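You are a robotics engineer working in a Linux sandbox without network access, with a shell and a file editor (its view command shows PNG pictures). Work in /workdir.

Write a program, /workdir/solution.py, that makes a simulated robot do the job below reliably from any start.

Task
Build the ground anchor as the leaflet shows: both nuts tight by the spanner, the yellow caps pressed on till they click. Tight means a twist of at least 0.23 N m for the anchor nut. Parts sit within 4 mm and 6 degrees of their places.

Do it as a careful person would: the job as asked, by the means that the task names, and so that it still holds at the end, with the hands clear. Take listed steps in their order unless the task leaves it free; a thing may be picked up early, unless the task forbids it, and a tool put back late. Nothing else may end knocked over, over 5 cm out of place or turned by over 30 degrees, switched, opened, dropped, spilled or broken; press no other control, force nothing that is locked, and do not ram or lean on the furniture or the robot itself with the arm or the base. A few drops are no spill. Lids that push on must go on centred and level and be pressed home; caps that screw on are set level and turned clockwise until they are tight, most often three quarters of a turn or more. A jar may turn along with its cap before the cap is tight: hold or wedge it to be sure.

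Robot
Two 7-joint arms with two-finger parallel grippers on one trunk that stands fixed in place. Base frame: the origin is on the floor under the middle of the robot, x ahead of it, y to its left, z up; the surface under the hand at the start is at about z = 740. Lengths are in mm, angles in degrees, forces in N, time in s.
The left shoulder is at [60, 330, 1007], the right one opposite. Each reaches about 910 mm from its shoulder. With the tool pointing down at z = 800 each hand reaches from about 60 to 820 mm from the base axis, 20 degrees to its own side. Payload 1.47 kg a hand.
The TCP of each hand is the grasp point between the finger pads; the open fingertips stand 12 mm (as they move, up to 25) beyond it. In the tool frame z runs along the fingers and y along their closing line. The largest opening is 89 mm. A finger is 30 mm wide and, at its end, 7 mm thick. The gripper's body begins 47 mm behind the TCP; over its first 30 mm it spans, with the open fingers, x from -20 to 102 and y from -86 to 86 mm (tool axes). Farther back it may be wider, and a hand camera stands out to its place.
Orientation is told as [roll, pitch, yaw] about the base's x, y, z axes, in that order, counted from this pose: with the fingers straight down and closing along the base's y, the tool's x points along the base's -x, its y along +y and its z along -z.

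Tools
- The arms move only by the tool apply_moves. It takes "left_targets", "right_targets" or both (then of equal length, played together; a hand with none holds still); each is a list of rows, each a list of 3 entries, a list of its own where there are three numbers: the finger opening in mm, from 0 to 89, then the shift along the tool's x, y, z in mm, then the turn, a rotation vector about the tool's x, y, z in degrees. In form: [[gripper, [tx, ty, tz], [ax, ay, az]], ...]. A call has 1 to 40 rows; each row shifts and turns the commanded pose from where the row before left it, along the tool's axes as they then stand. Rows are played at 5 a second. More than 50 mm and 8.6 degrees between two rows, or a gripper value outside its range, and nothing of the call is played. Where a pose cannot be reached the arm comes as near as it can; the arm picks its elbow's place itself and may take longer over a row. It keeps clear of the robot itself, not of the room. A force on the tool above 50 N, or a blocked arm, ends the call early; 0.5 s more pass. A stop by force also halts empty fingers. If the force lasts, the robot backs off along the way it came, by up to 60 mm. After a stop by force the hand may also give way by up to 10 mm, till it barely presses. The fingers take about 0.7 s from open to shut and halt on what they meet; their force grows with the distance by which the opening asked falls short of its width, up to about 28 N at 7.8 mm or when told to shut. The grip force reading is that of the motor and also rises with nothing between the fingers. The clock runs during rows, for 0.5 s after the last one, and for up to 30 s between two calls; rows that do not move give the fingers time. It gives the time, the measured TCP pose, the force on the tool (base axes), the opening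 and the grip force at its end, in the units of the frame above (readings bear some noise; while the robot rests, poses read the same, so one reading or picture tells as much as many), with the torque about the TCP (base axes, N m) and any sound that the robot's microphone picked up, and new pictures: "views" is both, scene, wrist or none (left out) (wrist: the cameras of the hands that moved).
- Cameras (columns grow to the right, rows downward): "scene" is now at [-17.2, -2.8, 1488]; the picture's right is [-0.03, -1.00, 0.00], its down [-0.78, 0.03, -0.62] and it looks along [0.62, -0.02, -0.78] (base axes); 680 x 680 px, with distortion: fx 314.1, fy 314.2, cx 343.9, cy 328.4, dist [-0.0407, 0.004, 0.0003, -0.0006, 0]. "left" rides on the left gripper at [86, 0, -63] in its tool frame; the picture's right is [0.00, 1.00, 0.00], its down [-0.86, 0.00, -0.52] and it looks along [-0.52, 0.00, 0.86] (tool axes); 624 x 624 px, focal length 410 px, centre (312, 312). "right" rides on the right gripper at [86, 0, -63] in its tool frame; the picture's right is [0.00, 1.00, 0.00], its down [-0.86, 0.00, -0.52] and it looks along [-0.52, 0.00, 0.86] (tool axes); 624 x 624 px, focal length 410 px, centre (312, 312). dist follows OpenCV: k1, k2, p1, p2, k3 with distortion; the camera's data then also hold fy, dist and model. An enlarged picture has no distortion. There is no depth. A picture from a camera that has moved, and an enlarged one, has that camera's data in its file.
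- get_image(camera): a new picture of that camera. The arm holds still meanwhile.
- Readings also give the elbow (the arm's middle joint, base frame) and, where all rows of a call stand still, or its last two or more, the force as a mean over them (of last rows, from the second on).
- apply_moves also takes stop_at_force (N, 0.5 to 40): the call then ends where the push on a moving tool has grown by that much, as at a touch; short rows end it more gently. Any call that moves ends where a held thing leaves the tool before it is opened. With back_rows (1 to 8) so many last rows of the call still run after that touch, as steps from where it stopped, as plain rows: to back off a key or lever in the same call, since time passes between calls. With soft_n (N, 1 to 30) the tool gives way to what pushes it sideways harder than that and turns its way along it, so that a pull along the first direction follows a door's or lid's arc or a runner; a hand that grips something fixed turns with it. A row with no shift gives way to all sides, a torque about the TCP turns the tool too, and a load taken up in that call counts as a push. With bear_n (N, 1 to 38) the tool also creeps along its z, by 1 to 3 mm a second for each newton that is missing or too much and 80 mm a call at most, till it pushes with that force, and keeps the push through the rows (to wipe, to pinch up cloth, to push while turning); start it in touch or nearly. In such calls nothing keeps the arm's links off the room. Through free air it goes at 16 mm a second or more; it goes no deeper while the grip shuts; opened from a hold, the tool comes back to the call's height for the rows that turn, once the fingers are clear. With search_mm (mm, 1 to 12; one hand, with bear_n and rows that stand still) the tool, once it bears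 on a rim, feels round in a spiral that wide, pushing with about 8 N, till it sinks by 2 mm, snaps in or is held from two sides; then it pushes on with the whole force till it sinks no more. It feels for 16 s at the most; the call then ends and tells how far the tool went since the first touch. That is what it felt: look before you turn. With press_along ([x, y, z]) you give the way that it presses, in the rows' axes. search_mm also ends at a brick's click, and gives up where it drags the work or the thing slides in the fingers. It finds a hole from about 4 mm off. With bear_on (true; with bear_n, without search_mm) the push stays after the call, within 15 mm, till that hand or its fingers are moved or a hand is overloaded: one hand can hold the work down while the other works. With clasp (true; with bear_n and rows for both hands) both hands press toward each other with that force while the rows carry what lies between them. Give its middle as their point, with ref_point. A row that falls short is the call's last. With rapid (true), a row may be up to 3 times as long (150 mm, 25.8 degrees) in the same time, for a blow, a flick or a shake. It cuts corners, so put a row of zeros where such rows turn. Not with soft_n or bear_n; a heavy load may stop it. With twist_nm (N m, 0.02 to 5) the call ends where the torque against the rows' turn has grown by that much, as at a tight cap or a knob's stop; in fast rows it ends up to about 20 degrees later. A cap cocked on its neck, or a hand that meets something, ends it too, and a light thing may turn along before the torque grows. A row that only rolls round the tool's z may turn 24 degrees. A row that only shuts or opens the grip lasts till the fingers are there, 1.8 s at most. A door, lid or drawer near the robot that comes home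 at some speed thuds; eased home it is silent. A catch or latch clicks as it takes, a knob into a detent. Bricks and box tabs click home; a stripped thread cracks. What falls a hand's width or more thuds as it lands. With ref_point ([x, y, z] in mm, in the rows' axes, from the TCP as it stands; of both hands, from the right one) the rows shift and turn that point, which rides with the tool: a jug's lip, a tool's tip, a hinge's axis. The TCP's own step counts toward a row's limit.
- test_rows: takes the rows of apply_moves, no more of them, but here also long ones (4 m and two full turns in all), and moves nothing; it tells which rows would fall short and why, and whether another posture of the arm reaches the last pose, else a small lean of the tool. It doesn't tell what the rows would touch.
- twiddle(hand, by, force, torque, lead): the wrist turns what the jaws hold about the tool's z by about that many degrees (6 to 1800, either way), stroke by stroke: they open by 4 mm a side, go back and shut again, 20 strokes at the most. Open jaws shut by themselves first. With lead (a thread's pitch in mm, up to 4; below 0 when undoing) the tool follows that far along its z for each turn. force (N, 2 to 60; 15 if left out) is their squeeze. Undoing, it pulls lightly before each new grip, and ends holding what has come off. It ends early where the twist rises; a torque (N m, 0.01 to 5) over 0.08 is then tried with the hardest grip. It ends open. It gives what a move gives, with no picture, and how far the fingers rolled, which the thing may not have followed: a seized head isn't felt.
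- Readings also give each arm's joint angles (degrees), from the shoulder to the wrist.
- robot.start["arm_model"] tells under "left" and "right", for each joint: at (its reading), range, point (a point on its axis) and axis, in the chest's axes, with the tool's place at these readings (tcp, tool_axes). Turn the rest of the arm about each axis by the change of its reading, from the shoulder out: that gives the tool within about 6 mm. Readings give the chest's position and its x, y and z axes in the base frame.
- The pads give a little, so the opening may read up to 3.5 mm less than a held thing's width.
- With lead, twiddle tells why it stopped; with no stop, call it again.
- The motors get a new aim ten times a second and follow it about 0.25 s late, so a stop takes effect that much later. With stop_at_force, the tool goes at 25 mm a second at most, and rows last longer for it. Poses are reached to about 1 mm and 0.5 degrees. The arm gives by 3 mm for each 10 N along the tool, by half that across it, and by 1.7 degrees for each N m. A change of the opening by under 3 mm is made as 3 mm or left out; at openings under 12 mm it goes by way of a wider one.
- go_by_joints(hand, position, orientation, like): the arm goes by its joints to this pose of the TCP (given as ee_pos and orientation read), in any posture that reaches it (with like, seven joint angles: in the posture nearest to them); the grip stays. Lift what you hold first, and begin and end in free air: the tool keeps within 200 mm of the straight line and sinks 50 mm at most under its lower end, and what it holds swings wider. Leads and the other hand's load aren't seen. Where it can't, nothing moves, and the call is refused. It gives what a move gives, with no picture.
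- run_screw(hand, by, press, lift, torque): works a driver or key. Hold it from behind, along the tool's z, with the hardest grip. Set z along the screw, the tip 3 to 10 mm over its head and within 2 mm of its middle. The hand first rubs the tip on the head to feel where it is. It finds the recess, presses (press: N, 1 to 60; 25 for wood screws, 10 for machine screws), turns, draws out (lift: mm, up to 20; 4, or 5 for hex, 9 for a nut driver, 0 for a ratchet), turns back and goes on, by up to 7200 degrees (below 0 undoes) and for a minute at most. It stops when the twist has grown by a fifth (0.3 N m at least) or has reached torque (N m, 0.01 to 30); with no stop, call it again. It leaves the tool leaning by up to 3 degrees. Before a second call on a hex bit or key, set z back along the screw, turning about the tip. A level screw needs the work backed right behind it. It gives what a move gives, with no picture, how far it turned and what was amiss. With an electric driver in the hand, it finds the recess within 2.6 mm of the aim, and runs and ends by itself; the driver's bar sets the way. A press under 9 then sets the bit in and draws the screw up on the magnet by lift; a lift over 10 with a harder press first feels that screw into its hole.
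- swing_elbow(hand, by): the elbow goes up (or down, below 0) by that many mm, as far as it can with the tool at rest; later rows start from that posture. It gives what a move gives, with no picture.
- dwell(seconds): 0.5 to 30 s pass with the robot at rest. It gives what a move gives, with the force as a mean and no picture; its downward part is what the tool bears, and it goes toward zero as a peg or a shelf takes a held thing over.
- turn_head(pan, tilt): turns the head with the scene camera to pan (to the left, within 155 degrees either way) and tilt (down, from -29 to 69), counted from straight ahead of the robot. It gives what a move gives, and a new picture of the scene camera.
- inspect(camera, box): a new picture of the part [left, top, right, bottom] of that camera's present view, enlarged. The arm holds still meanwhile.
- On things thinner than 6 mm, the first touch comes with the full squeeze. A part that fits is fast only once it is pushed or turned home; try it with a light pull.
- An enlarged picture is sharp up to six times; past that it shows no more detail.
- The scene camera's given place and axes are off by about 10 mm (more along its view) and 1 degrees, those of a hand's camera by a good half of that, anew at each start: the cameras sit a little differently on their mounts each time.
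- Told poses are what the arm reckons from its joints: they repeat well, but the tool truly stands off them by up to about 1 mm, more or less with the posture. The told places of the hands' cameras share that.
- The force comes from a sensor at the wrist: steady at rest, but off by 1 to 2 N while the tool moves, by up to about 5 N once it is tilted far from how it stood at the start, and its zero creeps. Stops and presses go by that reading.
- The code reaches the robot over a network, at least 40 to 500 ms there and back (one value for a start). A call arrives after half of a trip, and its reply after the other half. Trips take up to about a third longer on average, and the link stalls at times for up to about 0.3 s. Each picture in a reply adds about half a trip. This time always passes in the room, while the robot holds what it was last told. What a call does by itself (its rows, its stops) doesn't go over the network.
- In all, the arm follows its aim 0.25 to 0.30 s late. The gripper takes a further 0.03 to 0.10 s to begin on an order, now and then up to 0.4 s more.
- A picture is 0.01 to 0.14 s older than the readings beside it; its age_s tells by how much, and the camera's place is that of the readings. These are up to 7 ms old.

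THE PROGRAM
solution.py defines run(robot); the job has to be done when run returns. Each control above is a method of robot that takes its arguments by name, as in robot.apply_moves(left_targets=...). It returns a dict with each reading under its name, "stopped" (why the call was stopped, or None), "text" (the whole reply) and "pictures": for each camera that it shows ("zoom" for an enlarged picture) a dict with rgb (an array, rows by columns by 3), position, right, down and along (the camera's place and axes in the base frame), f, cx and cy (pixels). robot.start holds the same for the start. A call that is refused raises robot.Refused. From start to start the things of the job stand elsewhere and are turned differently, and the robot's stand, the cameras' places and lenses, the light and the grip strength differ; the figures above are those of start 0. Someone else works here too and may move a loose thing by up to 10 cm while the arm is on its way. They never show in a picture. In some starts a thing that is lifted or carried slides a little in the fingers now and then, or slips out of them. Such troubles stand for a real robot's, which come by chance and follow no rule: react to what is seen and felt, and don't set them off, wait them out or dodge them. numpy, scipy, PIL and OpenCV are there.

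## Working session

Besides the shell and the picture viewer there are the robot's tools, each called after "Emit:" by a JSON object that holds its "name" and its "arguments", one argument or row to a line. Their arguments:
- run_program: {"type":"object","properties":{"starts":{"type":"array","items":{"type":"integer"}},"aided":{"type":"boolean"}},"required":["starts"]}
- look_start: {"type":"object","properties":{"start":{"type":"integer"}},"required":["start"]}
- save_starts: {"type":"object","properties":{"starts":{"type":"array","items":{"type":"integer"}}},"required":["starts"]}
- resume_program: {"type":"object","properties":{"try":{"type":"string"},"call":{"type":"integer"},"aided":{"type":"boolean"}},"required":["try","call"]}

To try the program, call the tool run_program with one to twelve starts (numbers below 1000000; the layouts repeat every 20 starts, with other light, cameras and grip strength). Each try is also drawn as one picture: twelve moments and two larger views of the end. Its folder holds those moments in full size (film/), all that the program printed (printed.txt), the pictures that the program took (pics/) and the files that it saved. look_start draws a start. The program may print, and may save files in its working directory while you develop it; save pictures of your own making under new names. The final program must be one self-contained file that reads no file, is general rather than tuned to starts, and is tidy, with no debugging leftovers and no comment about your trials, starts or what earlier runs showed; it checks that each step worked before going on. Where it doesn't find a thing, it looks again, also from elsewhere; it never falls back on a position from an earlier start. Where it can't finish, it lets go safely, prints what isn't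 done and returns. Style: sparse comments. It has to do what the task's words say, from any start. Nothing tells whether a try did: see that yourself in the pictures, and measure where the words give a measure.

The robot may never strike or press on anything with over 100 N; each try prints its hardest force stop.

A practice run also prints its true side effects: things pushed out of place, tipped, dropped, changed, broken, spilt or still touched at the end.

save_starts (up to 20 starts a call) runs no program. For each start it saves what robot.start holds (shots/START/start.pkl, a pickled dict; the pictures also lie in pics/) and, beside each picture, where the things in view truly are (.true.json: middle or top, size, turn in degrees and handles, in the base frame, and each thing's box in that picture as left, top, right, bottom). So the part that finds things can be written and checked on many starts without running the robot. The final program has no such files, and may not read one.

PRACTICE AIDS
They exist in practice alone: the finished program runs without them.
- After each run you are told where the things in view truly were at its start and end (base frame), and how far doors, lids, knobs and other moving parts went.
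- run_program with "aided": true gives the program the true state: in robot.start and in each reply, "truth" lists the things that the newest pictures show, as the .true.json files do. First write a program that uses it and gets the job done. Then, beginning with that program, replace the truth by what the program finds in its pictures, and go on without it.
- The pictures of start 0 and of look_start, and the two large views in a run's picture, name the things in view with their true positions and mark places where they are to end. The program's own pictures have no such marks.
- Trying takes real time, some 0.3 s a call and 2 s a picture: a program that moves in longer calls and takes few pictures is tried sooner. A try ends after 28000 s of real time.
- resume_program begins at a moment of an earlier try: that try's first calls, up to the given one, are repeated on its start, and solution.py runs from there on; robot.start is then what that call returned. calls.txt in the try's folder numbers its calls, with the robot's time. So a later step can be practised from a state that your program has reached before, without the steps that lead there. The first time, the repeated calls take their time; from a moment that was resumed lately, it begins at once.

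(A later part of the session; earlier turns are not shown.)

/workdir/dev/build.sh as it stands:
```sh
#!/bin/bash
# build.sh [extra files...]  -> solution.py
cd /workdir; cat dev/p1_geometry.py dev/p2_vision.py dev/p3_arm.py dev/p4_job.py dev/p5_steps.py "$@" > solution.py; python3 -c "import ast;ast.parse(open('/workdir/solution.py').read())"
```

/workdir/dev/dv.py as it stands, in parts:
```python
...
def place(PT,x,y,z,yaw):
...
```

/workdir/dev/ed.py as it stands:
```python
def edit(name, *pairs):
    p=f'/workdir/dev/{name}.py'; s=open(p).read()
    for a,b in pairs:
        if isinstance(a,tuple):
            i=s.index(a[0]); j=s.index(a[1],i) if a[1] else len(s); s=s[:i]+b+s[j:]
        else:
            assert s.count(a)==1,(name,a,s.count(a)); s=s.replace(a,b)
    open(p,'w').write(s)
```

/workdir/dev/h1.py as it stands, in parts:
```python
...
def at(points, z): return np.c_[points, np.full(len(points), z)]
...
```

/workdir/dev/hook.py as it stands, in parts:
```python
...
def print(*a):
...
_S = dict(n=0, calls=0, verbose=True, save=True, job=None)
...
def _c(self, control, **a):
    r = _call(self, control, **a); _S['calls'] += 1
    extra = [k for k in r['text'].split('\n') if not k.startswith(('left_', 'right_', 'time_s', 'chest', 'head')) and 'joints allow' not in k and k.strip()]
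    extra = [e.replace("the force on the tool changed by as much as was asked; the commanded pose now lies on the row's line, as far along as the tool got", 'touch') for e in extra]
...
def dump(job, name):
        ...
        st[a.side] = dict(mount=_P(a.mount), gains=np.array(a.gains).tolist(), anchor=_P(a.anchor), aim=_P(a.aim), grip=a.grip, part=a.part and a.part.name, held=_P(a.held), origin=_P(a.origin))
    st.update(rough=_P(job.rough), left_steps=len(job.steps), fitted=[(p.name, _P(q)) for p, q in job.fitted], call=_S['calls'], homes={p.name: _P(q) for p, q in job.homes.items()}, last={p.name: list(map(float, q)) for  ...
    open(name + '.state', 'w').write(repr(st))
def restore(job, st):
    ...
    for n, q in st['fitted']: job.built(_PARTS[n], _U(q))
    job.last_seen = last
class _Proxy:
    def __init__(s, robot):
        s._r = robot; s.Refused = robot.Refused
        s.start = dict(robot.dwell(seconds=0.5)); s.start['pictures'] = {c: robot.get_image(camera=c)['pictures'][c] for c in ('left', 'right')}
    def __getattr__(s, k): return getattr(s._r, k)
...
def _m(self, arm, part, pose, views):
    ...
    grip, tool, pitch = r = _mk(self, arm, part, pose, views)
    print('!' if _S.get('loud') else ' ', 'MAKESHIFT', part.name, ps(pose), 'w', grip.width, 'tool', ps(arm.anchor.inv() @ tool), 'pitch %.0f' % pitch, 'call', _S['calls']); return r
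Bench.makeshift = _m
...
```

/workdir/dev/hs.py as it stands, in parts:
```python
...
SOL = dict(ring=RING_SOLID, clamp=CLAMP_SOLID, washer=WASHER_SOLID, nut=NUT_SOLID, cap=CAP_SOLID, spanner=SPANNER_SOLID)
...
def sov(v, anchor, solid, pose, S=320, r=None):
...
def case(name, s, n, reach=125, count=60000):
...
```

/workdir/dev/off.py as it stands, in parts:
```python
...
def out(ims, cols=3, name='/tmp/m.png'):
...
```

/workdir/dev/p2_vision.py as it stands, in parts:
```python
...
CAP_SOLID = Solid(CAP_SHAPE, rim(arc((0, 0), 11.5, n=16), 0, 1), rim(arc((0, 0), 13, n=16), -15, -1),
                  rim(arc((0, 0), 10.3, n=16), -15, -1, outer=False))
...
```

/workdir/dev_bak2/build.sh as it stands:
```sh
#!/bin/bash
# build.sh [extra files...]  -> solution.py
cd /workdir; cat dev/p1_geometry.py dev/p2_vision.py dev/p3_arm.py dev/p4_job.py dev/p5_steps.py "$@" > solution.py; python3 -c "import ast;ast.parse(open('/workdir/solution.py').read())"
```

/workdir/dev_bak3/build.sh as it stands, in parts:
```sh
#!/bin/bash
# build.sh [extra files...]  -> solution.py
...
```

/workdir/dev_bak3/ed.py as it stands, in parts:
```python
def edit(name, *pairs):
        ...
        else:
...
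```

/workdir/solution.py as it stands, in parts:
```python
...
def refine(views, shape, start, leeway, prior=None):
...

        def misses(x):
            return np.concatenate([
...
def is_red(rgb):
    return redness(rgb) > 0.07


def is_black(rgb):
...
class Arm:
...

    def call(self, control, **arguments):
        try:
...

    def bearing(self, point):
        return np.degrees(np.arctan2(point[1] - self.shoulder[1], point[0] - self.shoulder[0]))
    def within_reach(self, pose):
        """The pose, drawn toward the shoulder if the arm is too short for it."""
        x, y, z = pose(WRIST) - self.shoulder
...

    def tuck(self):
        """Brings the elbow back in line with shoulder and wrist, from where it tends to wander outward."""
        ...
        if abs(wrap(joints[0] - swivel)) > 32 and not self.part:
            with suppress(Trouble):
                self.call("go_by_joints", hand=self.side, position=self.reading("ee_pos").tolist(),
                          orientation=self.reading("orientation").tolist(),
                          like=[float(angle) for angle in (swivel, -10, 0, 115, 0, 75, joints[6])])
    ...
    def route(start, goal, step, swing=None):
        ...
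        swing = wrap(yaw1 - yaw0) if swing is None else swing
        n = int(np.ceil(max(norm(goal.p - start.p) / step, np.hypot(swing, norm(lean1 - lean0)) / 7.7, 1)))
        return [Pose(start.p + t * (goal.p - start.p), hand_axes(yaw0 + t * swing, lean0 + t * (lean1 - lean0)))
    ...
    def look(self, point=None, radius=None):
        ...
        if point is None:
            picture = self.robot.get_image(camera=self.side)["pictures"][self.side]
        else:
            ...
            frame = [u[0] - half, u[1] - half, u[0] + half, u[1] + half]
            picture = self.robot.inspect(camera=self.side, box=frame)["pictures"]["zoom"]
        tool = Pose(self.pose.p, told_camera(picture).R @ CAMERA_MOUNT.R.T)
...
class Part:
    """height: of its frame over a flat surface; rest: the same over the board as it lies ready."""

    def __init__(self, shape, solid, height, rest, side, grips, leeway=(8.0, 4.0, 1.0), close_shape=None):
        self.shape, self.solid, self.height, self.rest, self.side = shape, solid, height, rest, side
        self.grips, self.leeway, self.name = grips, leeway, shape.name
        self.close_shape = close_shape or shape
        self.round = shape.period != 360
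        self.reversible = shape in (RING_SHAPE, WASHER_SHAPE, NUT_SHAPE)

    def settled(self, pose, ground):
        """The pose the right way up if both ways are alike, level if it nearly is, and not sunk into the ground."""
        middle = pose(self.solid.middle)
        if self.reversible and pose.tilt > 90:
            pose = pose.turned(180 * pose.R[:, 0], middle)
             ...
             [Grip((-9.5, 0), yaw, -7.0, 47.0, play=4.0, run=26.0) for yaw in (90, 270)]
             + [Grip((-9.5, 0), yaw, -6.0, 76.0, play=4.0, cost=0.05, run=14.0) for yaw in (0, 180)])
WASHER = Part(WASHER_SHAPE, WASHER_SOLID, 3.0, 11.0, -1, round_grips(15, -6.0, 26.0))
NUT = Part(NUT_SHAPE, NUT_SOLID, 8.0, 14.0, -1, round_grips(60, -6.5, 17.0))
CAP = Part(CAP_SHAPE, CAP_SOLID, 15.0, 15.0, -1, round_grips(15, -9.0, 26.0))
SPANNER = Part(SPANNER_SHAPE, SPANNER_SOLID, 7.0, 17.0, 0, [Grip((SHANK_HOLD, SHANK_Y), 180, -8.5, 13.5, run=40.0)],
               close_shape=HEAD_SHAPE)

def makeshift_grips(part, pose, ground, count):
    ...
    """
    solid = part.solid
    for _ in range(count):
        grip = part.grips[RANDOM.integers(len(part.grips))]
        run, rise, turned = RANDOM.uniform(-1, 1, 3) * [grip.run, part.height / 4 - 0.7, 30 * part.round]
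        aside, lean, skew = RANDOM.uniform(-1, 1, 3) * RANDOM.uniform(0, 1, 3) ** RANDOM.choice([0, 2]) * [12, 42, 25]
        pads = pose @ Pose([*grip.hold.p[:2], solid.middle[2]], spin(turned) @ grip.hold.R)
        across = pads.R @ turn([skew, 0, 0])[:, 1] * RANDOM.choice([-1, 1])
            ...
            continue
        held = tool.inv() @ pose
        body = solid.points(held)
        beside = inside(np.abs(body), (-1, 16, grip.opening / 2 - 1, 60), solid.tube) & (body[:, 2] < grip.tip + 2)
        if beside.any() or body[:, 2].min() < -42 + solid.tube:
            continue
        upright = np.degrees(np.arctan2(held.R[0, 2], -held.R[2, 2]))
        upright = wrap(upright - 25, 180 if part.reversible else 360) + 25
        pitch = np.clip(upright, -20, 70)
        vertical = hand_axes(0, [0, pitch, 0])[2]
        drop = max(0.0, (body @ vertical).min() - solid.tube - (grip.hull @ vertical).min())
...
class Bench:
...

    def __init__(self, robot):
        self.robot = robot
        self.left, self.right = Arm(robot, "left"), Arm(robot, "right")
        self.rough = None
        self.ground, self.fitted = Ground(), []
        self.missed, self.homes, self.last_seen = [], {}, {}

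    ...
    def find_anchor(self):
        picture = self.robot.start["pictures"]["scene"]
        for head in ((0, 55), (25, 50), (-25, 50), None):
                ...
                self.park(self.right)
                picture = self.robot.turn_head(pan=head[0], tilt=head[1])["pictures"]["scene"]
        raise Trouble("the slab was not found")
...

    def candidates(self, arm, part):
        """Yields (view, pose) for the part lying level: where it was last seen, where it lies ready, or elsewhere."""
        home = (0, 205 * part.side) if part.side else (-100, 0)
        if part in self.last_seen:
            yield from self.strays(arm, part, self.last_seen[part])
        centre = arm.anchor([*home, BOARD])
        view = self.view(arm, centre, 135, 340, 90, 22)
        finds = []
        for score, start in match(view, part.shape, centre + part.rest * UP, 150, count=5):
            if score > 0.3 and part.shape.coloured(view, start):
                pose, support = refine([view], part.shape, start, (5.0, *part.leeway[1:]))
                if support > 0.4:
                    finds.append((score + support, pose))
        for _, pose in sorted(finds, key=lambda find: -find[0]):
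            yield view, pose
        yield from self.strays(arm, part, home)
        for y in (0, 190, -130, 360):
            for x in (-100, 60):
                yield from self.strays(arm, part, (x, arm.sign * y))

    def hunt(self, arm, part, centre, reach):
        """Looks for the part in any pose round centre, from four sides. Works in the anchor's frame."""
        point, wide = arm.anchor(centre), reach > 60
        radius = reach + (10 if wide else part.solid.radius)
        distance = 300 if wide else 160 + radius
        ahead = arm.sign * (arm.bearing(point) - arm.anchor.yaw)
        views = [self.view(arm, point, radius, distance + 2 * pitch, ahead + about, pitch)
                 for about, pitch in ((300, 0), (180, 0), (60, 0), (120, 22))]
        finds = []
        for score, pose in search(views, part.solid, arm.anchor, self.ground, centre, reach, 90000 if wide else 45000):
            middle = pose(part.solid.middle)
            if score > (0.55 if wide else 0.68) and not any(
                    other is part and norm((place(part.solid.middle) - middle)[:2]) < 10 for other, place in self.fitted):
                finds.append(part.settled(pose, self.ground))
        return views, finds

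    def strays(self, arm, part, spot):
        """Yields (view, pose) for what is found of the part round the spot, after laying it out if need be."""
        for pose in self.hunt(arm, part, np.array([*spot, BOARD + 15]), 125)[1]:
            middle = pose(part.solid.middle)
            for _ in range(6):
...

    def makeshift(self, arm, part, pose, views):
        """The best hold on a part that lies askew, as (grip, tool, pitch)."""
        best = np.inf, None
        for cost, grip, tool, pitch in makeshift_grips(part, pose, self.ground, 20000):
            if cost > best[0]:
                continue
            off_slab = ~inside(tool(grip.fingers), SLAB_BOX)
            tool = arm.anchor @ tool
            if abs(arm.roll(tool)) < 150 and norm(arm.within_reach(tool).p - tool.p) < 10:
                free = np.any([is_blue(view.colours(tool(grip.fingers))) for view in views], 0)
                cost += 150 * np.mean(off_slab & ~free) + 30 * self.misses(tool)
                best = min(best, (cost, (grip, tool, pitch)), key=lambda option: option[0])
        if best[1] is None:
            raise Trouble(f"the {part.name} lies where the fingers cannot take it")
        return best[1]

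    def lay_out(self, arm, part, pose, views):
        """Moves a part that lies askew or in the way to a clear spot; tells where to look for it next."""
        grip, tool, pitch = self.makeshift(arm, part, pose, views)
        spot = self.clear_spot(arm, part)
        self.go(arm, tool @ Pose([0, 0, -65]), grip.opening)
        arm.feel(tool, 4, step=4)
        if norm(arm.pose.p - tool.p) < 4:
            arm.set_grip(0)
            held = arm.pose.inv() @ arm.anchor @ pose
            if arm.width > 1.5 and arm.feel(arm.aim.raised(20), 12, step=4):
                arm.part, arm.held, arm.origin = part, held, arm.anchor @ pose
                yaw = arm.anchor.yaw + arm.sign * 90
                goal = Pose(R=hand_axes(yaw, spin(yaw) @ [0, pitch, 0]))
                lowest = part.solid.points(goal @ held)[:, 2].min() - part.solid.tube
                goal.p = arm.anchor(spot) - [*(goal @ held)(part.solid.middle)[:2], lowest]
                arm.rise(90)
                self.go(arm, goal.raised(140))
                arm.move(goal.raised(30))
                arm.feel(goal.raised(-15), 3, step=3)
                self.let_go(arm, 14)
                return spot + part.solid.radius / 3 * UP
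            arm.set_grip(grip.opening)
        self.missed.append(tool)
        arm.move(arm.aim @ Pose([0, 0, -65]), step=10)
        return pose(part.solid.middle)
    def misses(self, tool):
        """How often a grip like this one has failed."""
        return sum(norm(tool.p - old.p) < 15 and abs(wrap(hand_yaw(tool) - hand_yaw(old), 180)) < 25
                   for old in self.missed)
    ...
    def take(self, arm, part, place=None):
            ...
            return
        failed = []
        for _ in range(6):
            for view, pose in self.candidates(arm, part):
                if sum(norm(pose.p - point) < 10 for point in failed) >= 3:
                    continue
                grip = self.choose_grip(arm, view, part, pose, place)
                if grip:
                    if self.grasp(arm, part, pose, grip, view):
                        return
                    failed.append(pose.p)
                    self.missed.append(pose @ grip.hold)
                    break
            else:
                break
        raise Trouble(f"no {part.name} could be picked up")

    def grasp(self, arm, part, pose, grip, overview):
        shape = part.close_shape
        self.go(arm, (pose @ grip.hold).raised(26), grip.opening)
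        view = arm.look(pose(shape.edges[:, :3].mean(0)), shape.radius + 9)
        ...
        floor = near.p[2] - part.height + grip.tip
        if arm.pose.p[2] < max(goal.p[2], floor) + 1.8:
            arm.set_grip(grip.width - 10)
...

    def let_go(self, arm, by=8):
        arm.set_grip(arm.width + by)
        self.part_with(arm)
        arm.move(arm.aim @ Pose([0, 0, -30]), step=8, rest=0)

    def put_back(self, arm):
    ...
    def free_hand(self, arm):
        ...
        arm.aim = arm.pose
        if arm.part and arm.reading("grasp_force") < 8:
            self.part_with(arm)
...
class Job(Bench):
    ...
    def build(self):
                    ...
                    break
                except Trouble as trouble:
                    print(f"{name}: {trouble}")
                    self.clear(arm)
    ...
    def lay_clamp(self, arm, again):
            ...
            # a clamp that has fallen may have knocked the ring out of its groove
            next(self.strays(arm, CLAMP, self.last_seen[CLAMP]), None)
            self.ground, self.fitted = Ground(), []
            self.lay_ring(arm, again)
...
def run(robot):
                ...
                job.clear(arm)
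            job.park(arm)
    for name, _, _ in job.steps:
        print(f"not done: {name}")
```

View /tmp/m.png

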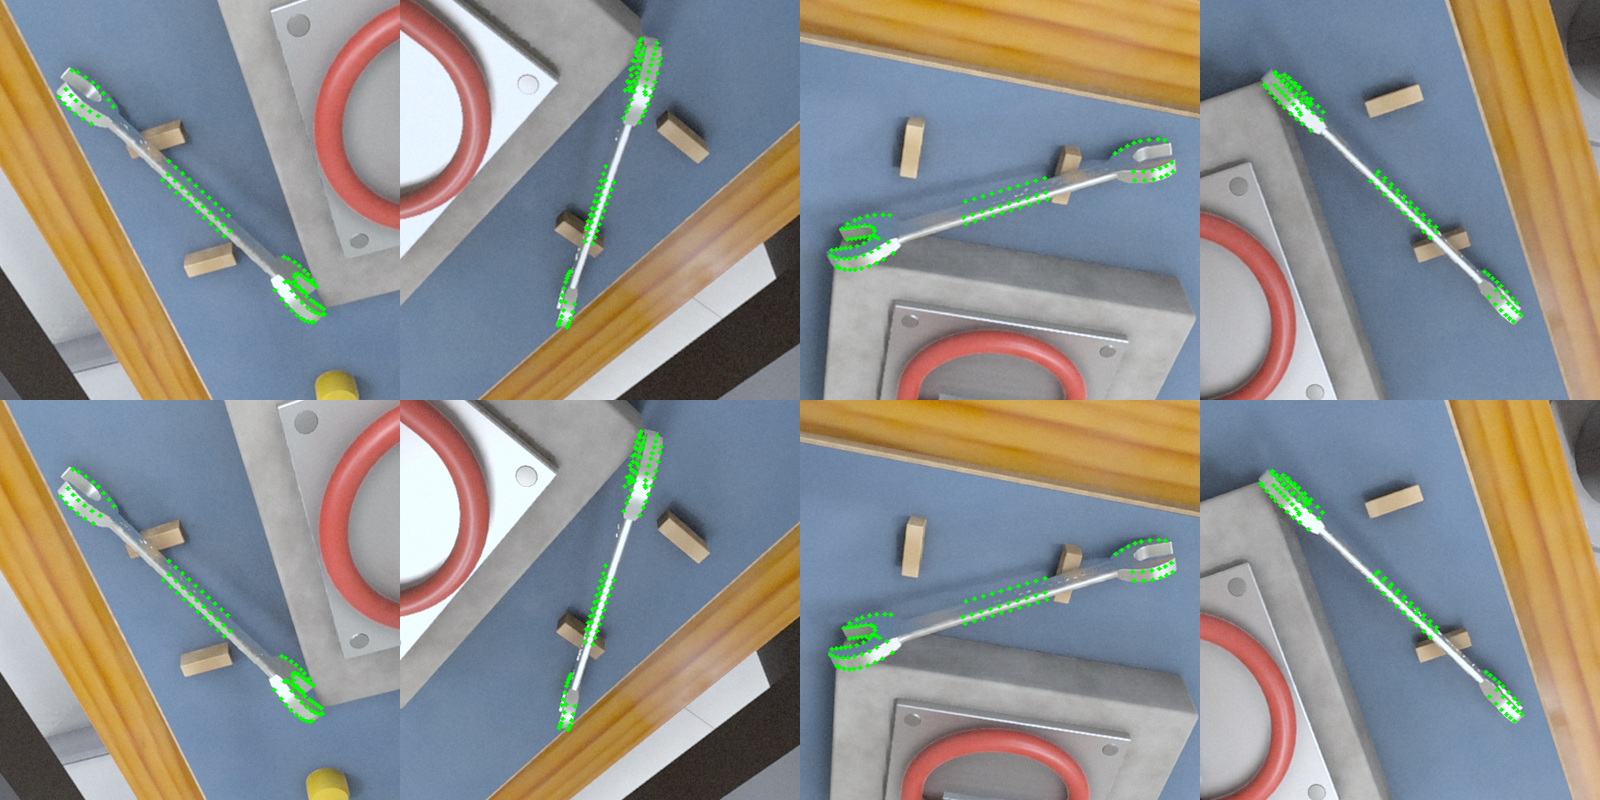

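```bash
cd /workdir; cat > /tmp/e.py <<'E'
exec(open('/workdir/dev/ed.py').read())
edit('p3_arm',
 (("    def call(self, control", "    def bearing("), '''    def ask(self, control, **arguments):
        try:
            return getattr(self.robot, control)(**arguments)
        except self.robot.Refused as refusal:
            raise Trouble(f"{control} was refused: {refusal}") from refusal

    def call(self, control, **arguments):
        self.reply = self.ask(control, **arguments)
        self.clicks += bool(re.search(r"heard:.*(snap|click)", self.reply["text"]))
        if self.part and "left the tool" in str(self.reply["stopped"]):
            raise Trouble(f"the {self.part.name} slipped out of the fingers")
        return self.reply

'''),
 (('        """The pose, drawn toward the shoulder', "    def tuck("), '''        """The pose, moved toward the shoulder or away from it as far as the arm's length requires."""
        x, y, z = pose(WRIST) - self.shoulder
        span = np.hypot(x, y)
        nearest, farthest = np.sqrt(np.maximum(np.square([230.0, 615.0]) - z ** 2, 0.0)) + [0, 76]
        return pose.shifted((np.clip(span, nearest, farthest) - span) * unit(np.array([x, y, 0.0])))

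'''),
 ("np.hypot(swing, norm(lean1 - lean0)) / 7.7, 1)", "(abs(swing) + norm(lean1 - lean0)) / 8.0, 1)"),
 ('self.robot.get_image(camera=self.side)', 'self.ask("get_image", camera=self.side)'),
 ('self.robot.inspect(camera=self.side, box=frame)', 'self.ask("inspect", camera=self.side, box=frame)'),
)
edit('p4_job',
 (('    """height: of its frame', "    def settled("), '''    """height: of its frame over a flat surface; rest: the same over the board as it lies ready.

    tumble: the tilt from which it still falls upright, and the next tilt at which it lies still.
    """

    def __init__(self, shape, solid, height, rest, side, grips, leeway=(8.0, 4.0, 1.0), tumble=(90, 180)):
        self.shape, self.solid, self.height, self.rest, self.side = shape, solid, height, rest, side
        self.grips, self.leeway, self.tumble, self.name = grips, leeway, tumble, shape.name
        self.close_shape, self.sure = (HEAD_SHAPE, 0.70) if shape is SPANNER_SHAPE else (shape, 0.77)
        self.round = shape.period != 360
        self.reversible = shape in (RING_SHAPE, WASHER_SHAPE, NUT_SHAPE)

'''),
 ("cost=0.05, run=14.0) for yaw in (0, 180)])", "cost=0.05, run=14.0) for yaw in (0, 180)], tumble=(70, 90))"),
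 ("round_grips(15, -9.0, 26.0))", "round_grips(15, -9.0, 26.0), tumble=(35, 96))"),
 ("               close_shape=HEAD_SHAPE)", "               tumble=(78, 180))"),
 ('''    solid = part.solid
    for _ in range(count):
''', '''    solid, frame = part.solid, pose
    if part is SPANNER and abs(pose.R[2, 1]) > 0.7:  # on edge: taken by its faces, it falls flat when let go
        frame = pose.turned(np.sign(pose.R[2, 1]) * 90 * pose.R[:, 0], pose(solid.middle))
    for _ in range(count):
'''),
 ("pads = pose @ Pose([*grip.hold.p[:2]", "pads = frame @ Pose([*grip.hold.p[:2]"),
 ('''        held = tool.inv() @ pose
        body = solid.points(held)
''', '''        body, top = solid.points(tool.inv() @ pose), tool.R.T @ frame.R[:, 2]
'''),
 ('''        upright = np.degrees(np.arctan2(held.R[0, 2], -held.R[2, 2]))
        upright = wrap(upright - 25, 180 if part.reversible else 360) + 25
        pitch = np.clip(upright, -20, 70)
''', '''        upright = wrap(np.degrees(np.arctan2(top[0], -top[2])) - 25, 180 if part.reversible else 360) + 25
        pitch = np.clip(upright, -20, 70)
        if abs(upright - pitch) > part.tumble[0]:
            pitch = np.clip(upright - np.sign(upright) * part.tumble[1], -20, 70)
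'''),
 ("self.missed, self.homes, self.last_seen = [], {}, {}", "self.missed, self.homes, self.last_seen, self.astray = [], {}, {}, set()"),
 ('''self.robot.turn_head(pan=head[0], tilt=head[1])''', '''self.left.ask("turn_head", pan=head[0], tilt=head[1])'''),
 ('''    def __init__(self, robot):
        self.robot = robot
        self.left, self.right''', '''    def __init__(self, robot):
        self.scene = robot.start["pictures"]["scene"]
        self.left, self.right'''),
 ('''picture = self.robot.start["pictures"]["scene"]''', '''picture = self.scene'''),
 (("    def candidates(", "    def makeshift("), '''    def candidates(self, arm, part):
        """Yields (views, pose, whether it lies level on the board): where it was lost, lies ready, or elsewhere."""
        home = (0, 205 * part.side) if part.side else (-100, 0)
        if part in self.last_seen:
            self.astray.add(part)
            yield from self.strays(arm, part, self.last_seen[part])
        if part not in self.astray:
            centre = arm.anchor([*home, BOARD])
            view = self.view(arm, centre, 135, 340, 90, 22)
            finds = []
            for score, start in match(view, part.shape, centre + part.rest * UP, 150, count=5):
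                if score > 0.3 and part.shape.coloured(view, start):
                    pose, support = refine([view], part.shape, start, (5.0, *part.leeway[1:]))
                    if support > 0.4:
                        finds.append((score + support, pose))
            for _, pose in sorted(finds, key=lambda find: -find[0]):
                yield [view], pose, True
        for spot in [home] + [(x, arm.sign * y) for y in (0, 190, -130, 360) for x in (60, -100)]:
            yield from self.strays(arm, part, spot)

    def hunt(self, arm, part, centre, reach):
        """Looks from four sides for the part in any pose round centre, which is given in the anchor's frame."""
        point, wide = arm.anchor(centre), reach > 60
        radius = reach + (10 if wide else part.solid.radius)
        distance = 300 if wide else 160 + radius
        ahead = arm.sign * (arm.bearing(point) - arm.anchor.yaw)
        views = [self.view(arm, point, radius, distance + 2 * pitch, ahead + about, pitch)
                 for about, pitch in ((300, 0), (180, 0), (60, 0), (120, 22))]
        finds = []
        for score, pose in search(views, part.solid, arm.anchor, self.ground, centre, reach, 90000 if wide else 45000):
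            middle = pose(part.solid.middle)
            fitted = any(other is part and norm((place.p - middle)[:2]) < 10 for other, place in self.fitted)
            if score > part.sure - (0.16 if wide else 0.07) and not fitted:
                finds.append((score, part.settled(pose, self.ground), middle))
        return views, sorted(finds, key=lambda find: norm(find[2] - centre) if find[0] > part.sure else 1e3 - find[0])

    def strays(self, arm, part, spot):
        """Yields what is found of the part round the spot, after a closer look where there is doubt."""
        wide, finds = self.hunt(arm, part, np.array([*spot, BOARD + 15]), 125)
        for find in finds:
            views, closer = (wide, [find]) if find[0] > part.sure else self.hunt(arm, part, find[2], 28)
            for _, pose, middle in closer[:1]:
                self.last_seen[part] = middle[:2]
                yield views, arm.anchor @ pose, pose.tilt < 1 and pose.p[2] < BOARD + part.rest + 4

    def clear_spot(self, arm, part):
        """The emptiest bit of the board on the arm's side, in the anchor's frame."""
        view = self.view(arm, arm.anchor([-30, 205 * arm.sign, BOARD]), 200, 360, 90, 22)
        x, y = np.mgrid[-170:170:2.0, 40:380:2.0]
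        points = np.stack([x, arm.sign * y, np.full_like(x, BOARD)], -1)
        free = is_blue(view.colours(arm.anchor(points), cv2.blur(view.image, (3, 3)))) & view.shows(arm.anchor(points))
        room = cv2.distanceTransform(np.uint8(free & (x > -170)), cv2.DIST_L2, 5)
        room = cv2.GaussianBlur(room, (0, 0), part.solid.radius / 6)
        return points[np.unravel_index(room.argmax(), room.shape)]

'''),
 (("    def makeshift(", "    def misses("), '''    def makeshift(self, arm, part, pose, views):
        """The best hold on a part that lies askew, as (grip, tool, pitch)."""
        best = np.inf, None
        for cost, grip, tool, pitch in makeshift_grips(part, arm.anchor.inv() @ pose, self.ground, 20000):
            if cost > best[0]:
                continue
            off_slab = ~inside(tool(grip.fingers), SLAB_BOX)
            tool = arm.anchor @ tool
            before = tool @ Pose([0, 0, -65])
            if abs(arm.roll(tool)) < 150 and all(norm(arm.within_reach(at).p - at.p) < 10 for at in (before, tool)):
                free = np.any([is_blue(view.colours(tool(grip.fingers))) for view in views], 0)
                cost += 150 * np.mean(off_slab & ~free) + 30 * self.misses(tool)
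                best = min(best, (cost, (grip, tool, pitch)), key=lambda option: option[0])
        if best[1] is None:
            raise Trouble(f"the {part.name} lies where the fingers cannot take it")
        return best[1]

    def lay_out(self, arm, part, pose, views):
        """Moves a part that lies askew or in the way to a clear spot, and turns it toward upright."""
        grip, tool, pitch = self.makeshift(arm, part, pose, views)
        self.missed.append(tool)
        yaw = arm.anchor.yaw + arm.sign * 90
        goal = Pose(R=hand_axes(yaw, spin(yaw) @ [0, pitch, 0]))
        laid = goal @ tool.inv() @ pose
        if part in self.homes and abs(laid.R[2, 2]) > 0.9:
            spot = self.homes[part](part.solid.middle)
        else:
            # what is stood on end falls toward the hand
            spot = arm.anchor(self.clear_spot(arm, part))
            spot += 0.7 * part.solid.radius * abs(laid.R[2, 0]) * spin(yaw) @ [-1, 0, 0] * (part is SPANNER)
        goal.p = spot - [*laid(part.solid.middle)[:2], part.solid.points(laid)[:, 2].min() - part.solid.tube]
        self.go(arm, tool @ Pose([0, 0, -65]), grip.opening)
        arm.feel(tool, 4, step=4)
        if norm(arm.pose.p - tool.p) < 4:
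            arm.set_grip(0)
            held = arm.pose.inv() @ pose
            if arm.width > 1.5 and arm.feel(arm.aim.raised(20), 12, step=4):
                arm.part, arm.held, arm.origin = part, held, pose
                arm.rise(90)
                self.go(arm, goal.raised(140))
                arm.move(goal.raised(30))
                arm.feel(goal.raised(-15), 3, step=3)
                return self.let_go(arm, *((50, 110) if part is SPANNER and pitch > 45 else (14, 30)))
            arm.set_grip(grip.opening)
        arm.move(arm.aim @ Pose([0, 0, -65]), step=10)

'''),
 ("abs(wrap(hand_yaw(tool) - hand_yaw(old), 180)) < 25", "abs(wrap(hand_yaw(tool) - hand_yaw(old))) < 25"),
 (("        failed = []\n", "    def grasp("), '''        failed = []
        for _ in range(10):
            for views, pose, level in self.candidates(arm, part):
                fresh = sum(norm(pose.p - point) < 10 for point in failed) < 2
                grip = level and fresh and self.choose_grip(arm, views[-1], part, pose, place)
                if grip:
                    if self.grasp(arm, part, pose, grip, views[-1]):
                        return
                    failed.append(pose.p)
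                    self.missed.append(pose @ grip.hold)
                    break
                if len(views) > 1:
                    self.lay_out(arm, part, pose, views)
                    break
            else:
                break
        raise Trouble(f"no {part.name} could be picked up")

'''),
 ("max(goal.p[2], floor) + 1.8:", "max(goal.p[2] + 1.8, floor + 2.5):"),
 ('''    def let_go(self, arm, by=8):
        arm.set_grip(arm.width + by)
        self.part_with(arm)
        arm.move(arm.aim @ Pose([0, 0, -30]), step=8, rest=0)
''', '''    def let_go(self, arm, by=8, back=30):
        self.part_with(arm)
        arm.set_grip(arm.width + by)
        arm.move(arm.aim @ Pose([0, 0, -back]), step=8, rest=0)
'''),
 ('''        if arm.part and arm.reading("grasp_force") < 8:''', '''        if arm.part and (arm.reading("grasp_force") < 8 or "left the tool" in str(arm.reply["stopped"])):'''),
)
edit('p5_steps',
 ('''                except Trouble as trouble:
                    print(f"{name}: {trouble}")''', '''                except (Trouble, ValueError, cv2.error) as trouble:
                    print(f"{name}: {trouble}")'''),
 ('''            next(self.strays(arm, CLAMP, self.last_seen[CLAMP]), None)
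''', '''            self.take(arm, CLAMP)
            self.put_back(arm)
'''),
 ('''            job.park(arm)
''', '''            with suppress(Trouble):
                job.park(arm)
'''),
)
edit('hook',
 ("last={p.name: list(map(float, q)) for p, q in job.last_seen.items()})", "last={p.name: list(map(float, q)) for p, q in job.last_seen.items()}, astray=[p.name for p in job.astray])"),
 ("    job.last_seen = last\n", "    job.last_seen = last; job.astray = {_PARTS[n] for n in st.get('astray', [])}\n"),
 ("for c in ('left', 'right')}", "for c in ('left', 'right')}; s.start['pictures']['scene'] = None"),
 ("    r = _call(self, control, **a); _S['calls'] += 1\n", "    old = self.reply\n    try: return _call(self, control, **a)\n    finally:\n        if self.reply is not old: _log(self, control, self.reply)\ndef _log(self, control, r):\n    _S['calls'] += 1\n"),
 ("*extra)\n    return r\n", "*extra)\n"),
 ("'MAKESHIFT', part.name, ps(pose), 'w'", "'MAKESHIFT', part.name, ps(pose, arm.anchor), 't%.0f' % pose.tilt, 'w'"),
)
edit('dropper', ("            return r\n", "            raise Trouble('the %s slipped out (forced)' % name)\n"))
E
python3 /tmp/e.py; dev/build.sh; awk 'length>120' solution.py; ls runs/026_start26/*.state runs/026_start29/m*.state runs/026_start32/m*.state runs/026_start25/*.state | xargs -n1 basename | tr '\n' ' '; for f in 26/m94 29/m106 25/s8_1 32/m96; do grep -o "'call': [0-9]*" runs/026_start$f.state; done
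```

```text
CLAMP_SHAPE = Shape("clamp", np.vstack([box(-33, 14, -38, 38, n=16), arc((0, 22), 5.5, n=20), arc((0, -22), 5.5, n=20)]),
                cost = grip.cost + (roll / 200) ** 4 / 4 + self.misses(tool) + self.crowding(arm, view, part, pose, grip)
m29.state s0_0.state s1_0.state s1_1.state s2_0.state s3_0.state s4_0.state s5_0.state s6_0.state s7_0.state s8_0.state s8_1.state m24.state m29.state m93.state m98.state s0_0.state s0_1.state s1_0.state s2_0.state s3_0.state s4_0.state s5_0.state s6_0.state s6_1.state m105.state m110.state m115.state m120.state m125.state m130.state m148.state m153.state m158.state m163.state m168.state m173.state m204.state m209.state m214.state m219.state m224.state m229.state m240.state m245.state m250.state m255.state m260.state m265.state m279.state m284.state m289.state m294.state m299.state m304.state m315.state m320.state m325.state m330.state m335.state m340.state m358.state m363.state m376.state m381.state m386.state m399.state m404.state m409.state m414.state m419.state m424.state m45.state m170.state m220.state m71.state m76.state m81.state m96.state 'call': 307
'call': 289grep: runs/026_start26/m94.state: No such file or directory
grep: runs/026_start29/m106.state: No such file or directory
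```

```bash
cd /workdir; cat > dev/mks.sh <<'E'
#!/bin/bash
# mks.sh state... -> solution.py that picks the state that matches the resumed moment
cd /workdir
( echo "STATES = ["; for f in "$@"; do cat runs/$f.state; echo ","; done; echo "]"
cat <<'P'
_S['loud'] = True
_run3 = run
def run(robot):
    global STATE
    STATE = min(STATES, key=lambda st: sum(norm(np.array(st[s]['aim'][0]) - robot.start[s + '_ee_pos']) for s in ('left', 'right')))
    _run3(robot)
P
) > /tmp/state.py
for f in "$@"; do echo $f $(grep -o "'call': [0-9]*" runs/$f.state); done
dev/build.sh dev/hook.py /tmp/state.py
E
chmod +x dev/mks.sh; dev/mks.sh 026_start26/m93 026_start29/m110 026_start25/s8_1 026_start32/m96
```

```text
026_start26/m93 'call': 273
026_start29/m110 'call': 354
026_start25/s8_1 'call': 307
026_start32/m96 'call': 289
```

Emit:
{"name": "resume_program", "arguments": {
  "try": "026_start26",
  "call": 273
}}

```text
start 26: the program ran to its end; ended at 1177 s after 152 calls; force stops 0; side effects: none; picture: runs/027_start26/film.png
truly, at the start (base frame, mm): anchor ring middle [488.0, 260.0, 761.0], turned 94.0 degrees; ring clamp middle [357.0, 203.0, 758.0], turned 144.0 degrees; thick washer middle [480.0, -145.0, 760.0], turned -90.0 degrees; thick washer middle [480.0, -215.0, 760.0], turned -90.0 degrees; anchor nut middle [410.0, -145.0, 761.0], turned -90.0 degrees; nut cap middle [340.0, -145.0, 759.0], turned -90.0 degrees; anchor nut middle [410.0, -215.0, 761.0], turned -90.0 degrees; nut cap middle [328.0, -193.0, 759.0], turned 12.0 degrees; anchor slab middle [412.0, 20.0, 789.0], turned -90.0 degrees; ground anchor board middle [390.0, 20.0, 752.0], turned -90.0 degrees; fitting spanner middle [280.0, -11.0, 764.0], turned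 -90.0 degrees; anchor leaflet middle [673.0, 89.0, 873.0], turned -91.0 degrees
truly, at the end (base frame, mm): anchor ring middle [394.0, 21.0, 799.0], turned -90.0 degrees; ring clamp middle [436.0, 21.0, 805.0], turned -90.0 degrees; thick washer middle [445.0, 43.0, 813.0], turned -164.0 degrees; thick washer middle [445.0, -1.0, 813.0], turned -161.0 degrees; anchor nut middle [445.0, 43.0, 819.0], turned -103.0 degrees; nut cap middle [445.0, -1.0, 824.0], turned -30.0 degrees; anchor nut middle [445.0, -1.0, 819.0], turned -165.0 degrees; nut cap middle [445.0, 43.0, 824.0], turned 72.0 degrees
! HUNT v1 [-82, 39, -27] 125 0.75 [-82, 39, -3] t156 ; 0.51 [29, 57, 9] t105
! MAKESHIFT spanner [-17.43 16.54 22.53 | -12.0 -20.7 y159.9] t156 w 13.5 tool [-82.35 37.07 21.89 | 6.7 17.4 y161.2] pitch 70 call 284
! HUNT v6 [-74, 147, -27] 125 0.72 [-76, 224, -39] t2 ; 0.55 [-216, 266, -26] t42 ; 0.52 [22, 64, 14] t84
END left 0 t 1177.1 real 1245 cpu 25
```

Emit:
{"name": "resume_program", "arguments": {
  "try": "026_start29",
  "call": 354
}}

```text
start 29: the program ran to its end; ended at 1851 s after 312 calls; force stops 0; side effects: none; picture: runs/028_start29/film.png
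truly, at the start (base frame, mm): anchor ring middle [488.0, 208.0, 763.0], turned -114.0 degrees; ring clamp middle [320.0, 207.0, 758.0], turned -174.0 degrees; thick washer middle [480.0, -145.0, 760.0], turned -90.0 degrees; thick washer middle [480.0, -215.0, 760.0], turned -90.0 degrees; anchor nut middle [410.0, -145.0, 761.0], turned -90.0 degrees; nut cap middle [354.0, -132.0, 759.0], turned -143.0 degrees; anchor nut middle [410.0, -215.0, 761.0], turned -90.0 degrees; nut cap middle [356.0, -203.0, 759.0], turned -155.0 degrees; anchor slab middle [412.0, 20.0, 789.0], turned -90.0 degrees; ground anchor board middle [390.0, 20.0, 752.0], turned -90.0 degrees; fitting spanner middle [280.0, -11.0, 764.0], turned -90.0 degrees; anchor leaflet middle [715.0, -1.0, 873.0], turned -95.0 degrees
truly, at the end (base frame, mm): anchor ring middle [395.0, 20.0, 799.0], turned -90.0 degrees; ring clamp middle [437.0, 21.0, 805.0], turned -90.0 degrees; thick washer middle [446.0, -1.0, 813.0], turned -166.0 degrees; nut cap middle [446.0, -1.0, 824.0], turned 89.0 degrees; nut cap middle [446.0, 43.0, 824.0], turned -92.0 degrees
KESHIFT cap [-89.87 -140.28 -40.08 | -0.5 -2.1 y130.1] t178 w 26.0 tool [-82.20 -139.51 -14.09 | -1.0 11.0 y-175.1] pitch 70 call 374
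! HUNT v10 [-114, -262, -27] 125 0.72 [-121, -243, -33] t175 ; 0.61 [-55, -222, -35] t1
! HUNT v14 [-121, -243, -33] 28 0.84 [-121, -244, -33] t179
! MAKESHIFT cap [-120.48 -243.56 -40.56 | 0.2 -1.1 y-88.4] t179 w 26.0 tool [-116.23 -250.98 -12.89 | 13.9 7.9 y123.5] pitch 68 call 404
! HUNT v19 [-121, -244, -27] 125 0.72 [-68, -161, -33] t173 ; 0.61 [-55, -223, -35] t1
! HUNT v23 [-68, -161, -33] 28 0.84 [-69, -162, -33] t179
! MAKESHIFT cap [-68.50 -161.67 -40.33 | 0.7 -0.8 y92.1] t179 w 26.0 tool [-61.60 -159.66 -14.00 | -3.0 10.5 y-162.5] pitch 70 call 429
! HUNT v28 [-114, -262, -27] 125 0.74 [-123, -243, -33] t176 ; 0.62 [-55, -223, -35] t1
! HUNT v32 [-123, -243, -33] 28 0.84 [-122, -244, -33] t179
! MAKESHIFT cap [-122.56 -243.58 -40.84 | 0.2 0.7 y53.4] t179 w 26.0 tool [-112.61 -245.03 -13.10 | 2.5 17.6 y171.6] pitch 67 call 459
! HUNT v37 [-76, -154, -27] 125 0.64 [-55, -223, -35] t4 ; 0.56 [-77, -155, -29] t87 ; 0.48 [-48, -225, -26] t86
! HUNT v41 [-55, -223, -35] 28 0.69 [-55, -223, -35] t1 ; 0.48 [-50, -229, -26] t84
! HUNT v45 [0, -205, -27] 125 0.65 [-55, -223, -35] t2 ; 0.62 [-77, -156, -30] t93 ; 0.49 [-70, -157, -21] t80
! HUNT v49 [-55, -223, -35] 28 0.66 [-55, -223, -35] t2 ; 0.45 [-47, -227, -28] t78
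! HUNT v53 [-77, -156, -30] 28 0.71 [-78, -155, -29] t90 ; 0.54 [-73, -152, -20] t94
! MAKESHIFT cap [-77.70 -147.20 -29.37 | -89.5 -0.5 y-8.6] t90 w 26.0 tool [-79.60 -141.52 -12.15 | -13.1 -4.7 y-86.2] pitch 70 call 513
! HUNT v58 [-114, -262, -27] 125 0.58 [-114, -262, -35] t1 ; 0.58 [-55, -223, -35] t1 ; 0.48 [-106, -267, -29] t79
! HUNT v62 [0, -205, -27] 125 0.63 [-114, -263, -35] t3 ; 0.57 [-55, -223, -35] t1 ; 0.49 [-104, -262, -29] t76
! HUNT v66 [-114, -263, -35] 28 0.66 [-113, -262, -35] t1 ; 0.48 [-108, -268, -28] t80
! HUNT v70 [60, 0, -27] 125 0.33 [-54, 104, -27] t91 ; 0.29 [186, -115, -37] t114 ; 0.28 [31, 104, -26] t91
! HUNT v74 [-100, 0, -27] 125 0.38 [24, -94, 12] t66 ; 0.37 [23, -98, 2] t65 ; 0.34 [9, -97, 6] t65
! HUNT v78 [60, -190, -27] 125 0.62 [-55, -223, -35] t4 ; 0.48 [-48, -227, -27] t120
! HUNT v82 [-55, -223, -35] 28 0.71 [-55, -223, -35] t1 ; 0.46 [-47, -224, -27] t84
! HUNT v91 [0, -205, -27] 125 0.67 [-114, -263, -36] t2 ; 0.46 [-107, -265, -27] t106
! HUNT v95 [-114, -263, -36] 28 0.70 [-114, -262, -36] t0 ; 0.51 [-112, -269, -27] t102
END left 0 t 1851.2 real 1863 cpu 125
```

Emit:
{"name": "resume_program", "arguments": {
  "try": "026_start25",
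  "call": 307
}}

```text
start 25: the program ran to its end; ended at 1664 s after 278 calls; force stops 0; side effects: none; picture: runs/029_start25/film.png
truly, at the start (base frame, mm): anchor ring middle [514.0, 230.0, 765.0], turned -90.0 degrees; ring clamp middle [405.0, 230.0, 758.0], turned -90.0 degrees; thick washer middle [530.0, -145.0, 760.0], turned -90.0 degrees; thick washer middle [530.0, -215.0, 760.0], turned -90.0 degrees; anchor nut middle [460.0, -145.0, 761.0], turned -90.0 degrees; nut cap middle [373.0, -171.0, 759.0], turned 171.0 degrees; anchor nut middle [460.0, -215.0, 761.0], turned -90.0 degrees; nut cap middle [390.0, -215.0, 759.0], turned -90.0 degrees; anchor slab middle [462.0, 20.0, 789.0], turned -90.0 degrees; ground anchor board middle [440.0, 20.0, 752.0], turned -90.0 degrees; fitting spanner middle [330.0, -11.0, 764.0], turned -90.0 degrees; anchor leaflet middle [738.0, 141.0, 873.0], turned -95.0 degrees
truly, at the end (base frame, mm): anchor ring middle [444.0, 19.0, 799.0], turned -90.0 degrees; ring clamp middle [486.0, 20.0, 805.0], turned -90.0 degrees; thick washer middle [496.0, 42.0, 813.0], turned -174.0 degrees; thick washer middle [495.0, -2.0, 813.0], turned -167.0 degrees; anchor nut middle [495.0, 42.0, 819.0], turned -105.0 degrees; nut cap middle [373.0, -171.0, 759.0], turned 171.0 degrees; anchor nut middle [495.0, -2.0, 819.0], turned -162.0 degrees; nut cap middle [390.0, -215.0, 759.0], turned -90.0 degrees; fitting spanner middle [365.0, 309.0, 763.0], turned -90.0 degrees
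] 28 0.65 [-78, 220, -22] t89
! MAKESHIFT spanner [-80.89 292.51 -23.93 | -0.7 -89.1 y91.4] t89 w 13.5 tool [-75.96 239.92 -12.06 | -39.7 2.1 y-89.8] pitch 70 call 356
! HUNT v19 [-19, 102, -27] 125 0.58 [-20, 157, -5] t90 ; 0.53 [50, -15, 19] t72 ; 0.52 [-31, 59, 6] t100
! HUNT v23 [-20, 157, -5] 28 0.63 [-20, 169, -9] t90 ; 0.50 [-18, 99, 11] t61
! MAKESHIFT spanner [-16.75 239.42 -26.26 | -0.9 89.9 y77.0] t90 w 13.5 tool [-18.06 161.49 8.93 | 23.4 0.2 y90.6] pitch 70 call 385
! HUNT v28 [-97, 144, -27] 125 0.67 [-97, 288, -29] t91 ; 0.54 [-217, 248, -35] t135 ; 0.52 [5, 91, 12] t83
! HUNT v32 [-97, 288, -29] 28 0.61 [-97, 288, -29] t93
! HUNT v36 [-217, 248, -35] 28 0.50 [-227, 232, -41] t66
! HUNT v40 [-100, 0, -27] 125 0.54 [-221, 118, -30] t132 ; 0.51 [-225, -116, -16] t126 ; 0.51 [16, 87, 4] t62
! HUNT v44 [60, 0, -27] 125 0.60 [178, 107, -38] t109 ; 0.58 [171, 39, -36] t109 ; 0.55 [163, -47, -39] t69
! HUNT v48 [178, 107, -38] 28 0.63 [178, 129, -37] t59
the spanner put back: the spanner lies where the fingers cannot take it
! HUNT v55 [178, 129, -27] 125 0.69 [170, 34, -38] t65 ; 0.66 [176, 101, -38] t65 ; 0.65 [183, 173, -38] t65
! HUNT v59 [170, 34, -38] 28 0.59 [173, 53, -37] t103
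! HUNT v63 [176, 101, -38] 28 0.63 [180, 135, -41] t119 ; 0.62 [172, 61, -39] t64
! HUNT v67 [183, 173, -38] 28 0.68 [187, 220, -38] t119 ; 0.66 [180, 149, -37] t61
the spanner put back: the spanner lies where the fingers cannot take it
! HUNT v73 [187, 220, -27] 125 0.70 [176, 107, -37] t62 ; 0.67 [184, 200, -36] t64
the spanner put back: the spanner lies where the fingers cannot take it
! HUNT v79 [176, 107, -27] 125 0.66 [168, 20, -37] t116 ; 0.65 [186, 199, -40] t65 ; 0.64 [179, 133, -37] t65
! HUNT v83 [168, 20, -37] 28 0.59 [173, 46, -35] t101 ; 0.51 [162, -20, -15] t104
! HUNT v87 [186, 199, -40] 28 0.67 [184, 191, -38] t59
the spanner put back: the spanner lies where the fingers cannot take it
! HUNT v93 [184, 191, -27] 125 0.68 [179, 124, -38] t62 ; 0.67 [187, 216, -39] t118 ; 0.63 [174, 62, -41] t118
! HUNT v97 [179, 124, -38] 28 0.63 [179, 111, -42] t121
! HUNT v101 [187, 216, -39] 28 0.67 [188, 226, -38] t121
the spanner put back: the spanner lies where the fingers cannot take it
! HUNT v107 [188, 226, -27] 125 0.69 [180, 137, -39] t118 ; 0.67 [187, 231, -36] t116
! HUNT v111 [180, 137, -39] 28 0.64 [179, 121, -39] t121 ; 0.63 [186, 188, -41] t122
the spanner put back: the spanner lies where the fingers cannot take it
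END left 3 t 1664.4 real 1591 cpu 193
```

Emit:
{"name": "resume_program", "arguments": {
  "try": "026_start32",
  "call": 289
}}

```text
start 32: the program ran to its end; ended at 1298 s after 183 calls; force stops 0; side effects: none; picture: runs/030_start32/film.png
truly, at the start (base frame, mm): anchor ring middle [562.0, 233.0, 765.0], turned -17.0 degrees; ring clamp middle [438.0, 173.0, 758.0], turned 73.0 degrees; thick washer middle [580.0, -145.0, 760.0], turned -90.0 degrees; thick washer middle [580.0, -215.0, 760.0], turned -90.0 degrees; anchor nut middle [510.0, -145.0, 761.0], turned -90.0 degrees; nut cap middle [440.0, -145.0, 759.0], turned -90.0 degrees; anchor nut middle [510.0, -215.0, 761.0], turned -90.0 degrees; nut cap middle [440.0, -215.0, 759.0], turned -90.0 degrees; fitting spanner middle [380.0, -11.0, 764.0], turned -90.0 degrees; anchor slab middle [513.0, 20.0, 789.0], turned -90.0 degrees; ground anchor board middle [490.0, 20.0, 752.0], turned -90.0 degrees
truly, at the end (base frame, mm): anchor ring middle [494.0, 21.0, 799.0], turned -91.0 degrees; ring clamp middle [536.0, 21.0, 805.0], turned -90.0 degrees; thick washer middle [545.0, 43.0, 813.0], turned -166.0 degrees; thick washer middle [545.0, -1.0, 813.0], turned -163.0 degrees; anchor nut middle [545.0, -1.0, 819.0], turned -107.0 degrees; nut cap middle [545.0, 43.0, 824.0], turned -30.0 degrees; anchor nut middle [545.0, 43.0, 819.0], turned -161.0 degrees; nut cap middle [545.0, -1.0, 824.0], turned -30.0 degrees
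! HUNT v1 [-56, 153, -27] 125 0.74 [-55, 154, -39] t179 ; 0.54 [52, 92, 1] t90 ; 0.53 [-33, 65, 7] t81
! MAKESHIFT spanner [-15.67 214.62 -43.28 | 0.4 1.1 y-123.7] t179 w 13.5 tool [-52.28 155.40 -16.17 | 0.5 0.8 y-123.7] pitch 0 call 301
the left nut tightened: the spanner slipped out of the fingers
! HUNT v6 [-131, -31, -27] 125 0.78 [-131, -30, -29] t179 ; 0.51 [-243, 103, -32] t130 ; 0.50 [-259, 43, -24] t47
! MAKESHIFT spanner [-130.52 -102.81 -33.00 | 0.2 -0.7 y90.1] t179 w 13.5 tool [-133.00 -40.73 -12.30 | 39.2 -0.9 y90.5] pitch 70 call 319
! HUNT v11 [-76, 150, -27] 125 0.76 [-83, 216, -39] t0 ; 0.53 [44, 66, 2] t83 ; 0.51 [-32, 65, 6] t98
END left 0 t 1297.7 real 1314 cpu 35
```

```bash
cd /workdir; cat > /tmp/t4.py <<'E'
exec(open('dev/hs.py').read().split("if __name__")[0])
ims=[]
for r,n in (('028_start29',41),('028_start29',53),('026_start21',116)):
    V,A,f=case('cap',r,n,28,45000); ims+=[sov(V[i],A,SOL['cap'],f[0][1],380,22) for i in range(4)]
    print([ (v.colours((A@f[0][1])(CAP_SOLID.core+CAP_SOLID.middle)).mean(0).round()) for v in V])
out(ims,4)
E
python3 /tmp/t4.py; grep -B6 -A3 "slipped" runs/030_start32/log.txt | sed -E 's/ T\[[^]]*\]//' | cut -c1-220
```

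```text
cap 028_start29 t3 0.70 [ -55. -223.  -35.] tilt 1 ; 0.47 [ -48. -225.  -25.] tilt 84
[array([230., 240., 131.], dtype=float32), array([230., 240., 118.], dtype=float32), array([226., 230., 121.], dtype=float32), array([230., 241., 125.], dtype=float32)]
cap 028_start29 t3 0.73 [ -78. -155.  -29.] tilt 89 ; 0.54 [ -73. -152.  -20.] tilt 94
[array([175., 172.,  94.], dtype=float32), array([213., 196.,  72.], dtype=float32), array([231., 250., 157.], dtype=float32), array([230., 242., 143.], dtype=float32)]
cap 026_start21 t3 0.88 [ -29. -126.  -35.] tilt 1 ; 0.87 [ -46. -162.  -35.] tilt 1
[array([188., 159.,  58.], dtype=float32), array([168., 140.,  41.], dtype=float32), array([179., 149.,  35.], dtype=float32), array([178., 150.,  44.], dtype=float32)]
  #303 t974.7 l apply p[458.8 175.6 777.1] o[-1.0 -0.1 -123.6] F[-0.7 -0.2 -0.8] w23.2/0.1 E[175 306 1281] J[5 13 16 137 -7 32 83]
  #304 t976.6 l apply p[458.9 175.5 777.1] o[-1.0 -0.1 -123.6] F[-0.6 -0.3 -0.7] w14.4/27.7 E[175 306 1281] J[5 13 16 137 -7 32 83]
  #305 t978.2 l apply p[458.4 175.5 796.7] o[-1.0 -0.1 -123.6] F[-0.6 -0.4 -2.2] w14.4/28.0 E[160 307 1287] J[5 10 16 137 -5 35 82]
  #306 t981.3 l apply p[459.0 175.4 887.1] o[-1.0 -0.1 -123.6] F[-0.8 0.2 -2.2] w14.4/28.3 E[103 311 1301] J[4 -1 17 132 0 50 77]
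  #307 t986.4 l apply p[379.3 -14.3 931.1] o[-0.1 0.0 89.9] F[-0.1 0.2 -2.0] w14.4/28.1 E[107 287 1298] J[19 2 28 121 -1 57 -42]
  #308 t987.8 l apply p[378.5 -14.3 821.5] o[0.0 0.4 89.9] F[-0.7 0.0 -0.7] w0.0/20.8 E[160 267 1280] J[21 14 27 128 -9 40 -36] heard: thud stopped in row 5 (left hand): the held thing left the tool
the left nut tightened: the spanner slipped out of the fingers
  #309 t989.3 l apply p[378.3 -14.2 851.3] o[0.0 0.4 90.0] F[-0.4 0.0 -1.2] w0.0/21.0 E[142 274 1288] J[20 10 28 127 -6 44 -38]
STEP 6.1 the left nut tightened call 309 t 989.3 real 952 cpu 11
  #310 t991.8 l apply p[512.7 -13.5 933.9] o[0.0 0.0 89.9] F[-0.8 0.0 -1.0] w88.7/0.0 E[201 264 1261] J[17 22 24 96 -10 64 -47]
```

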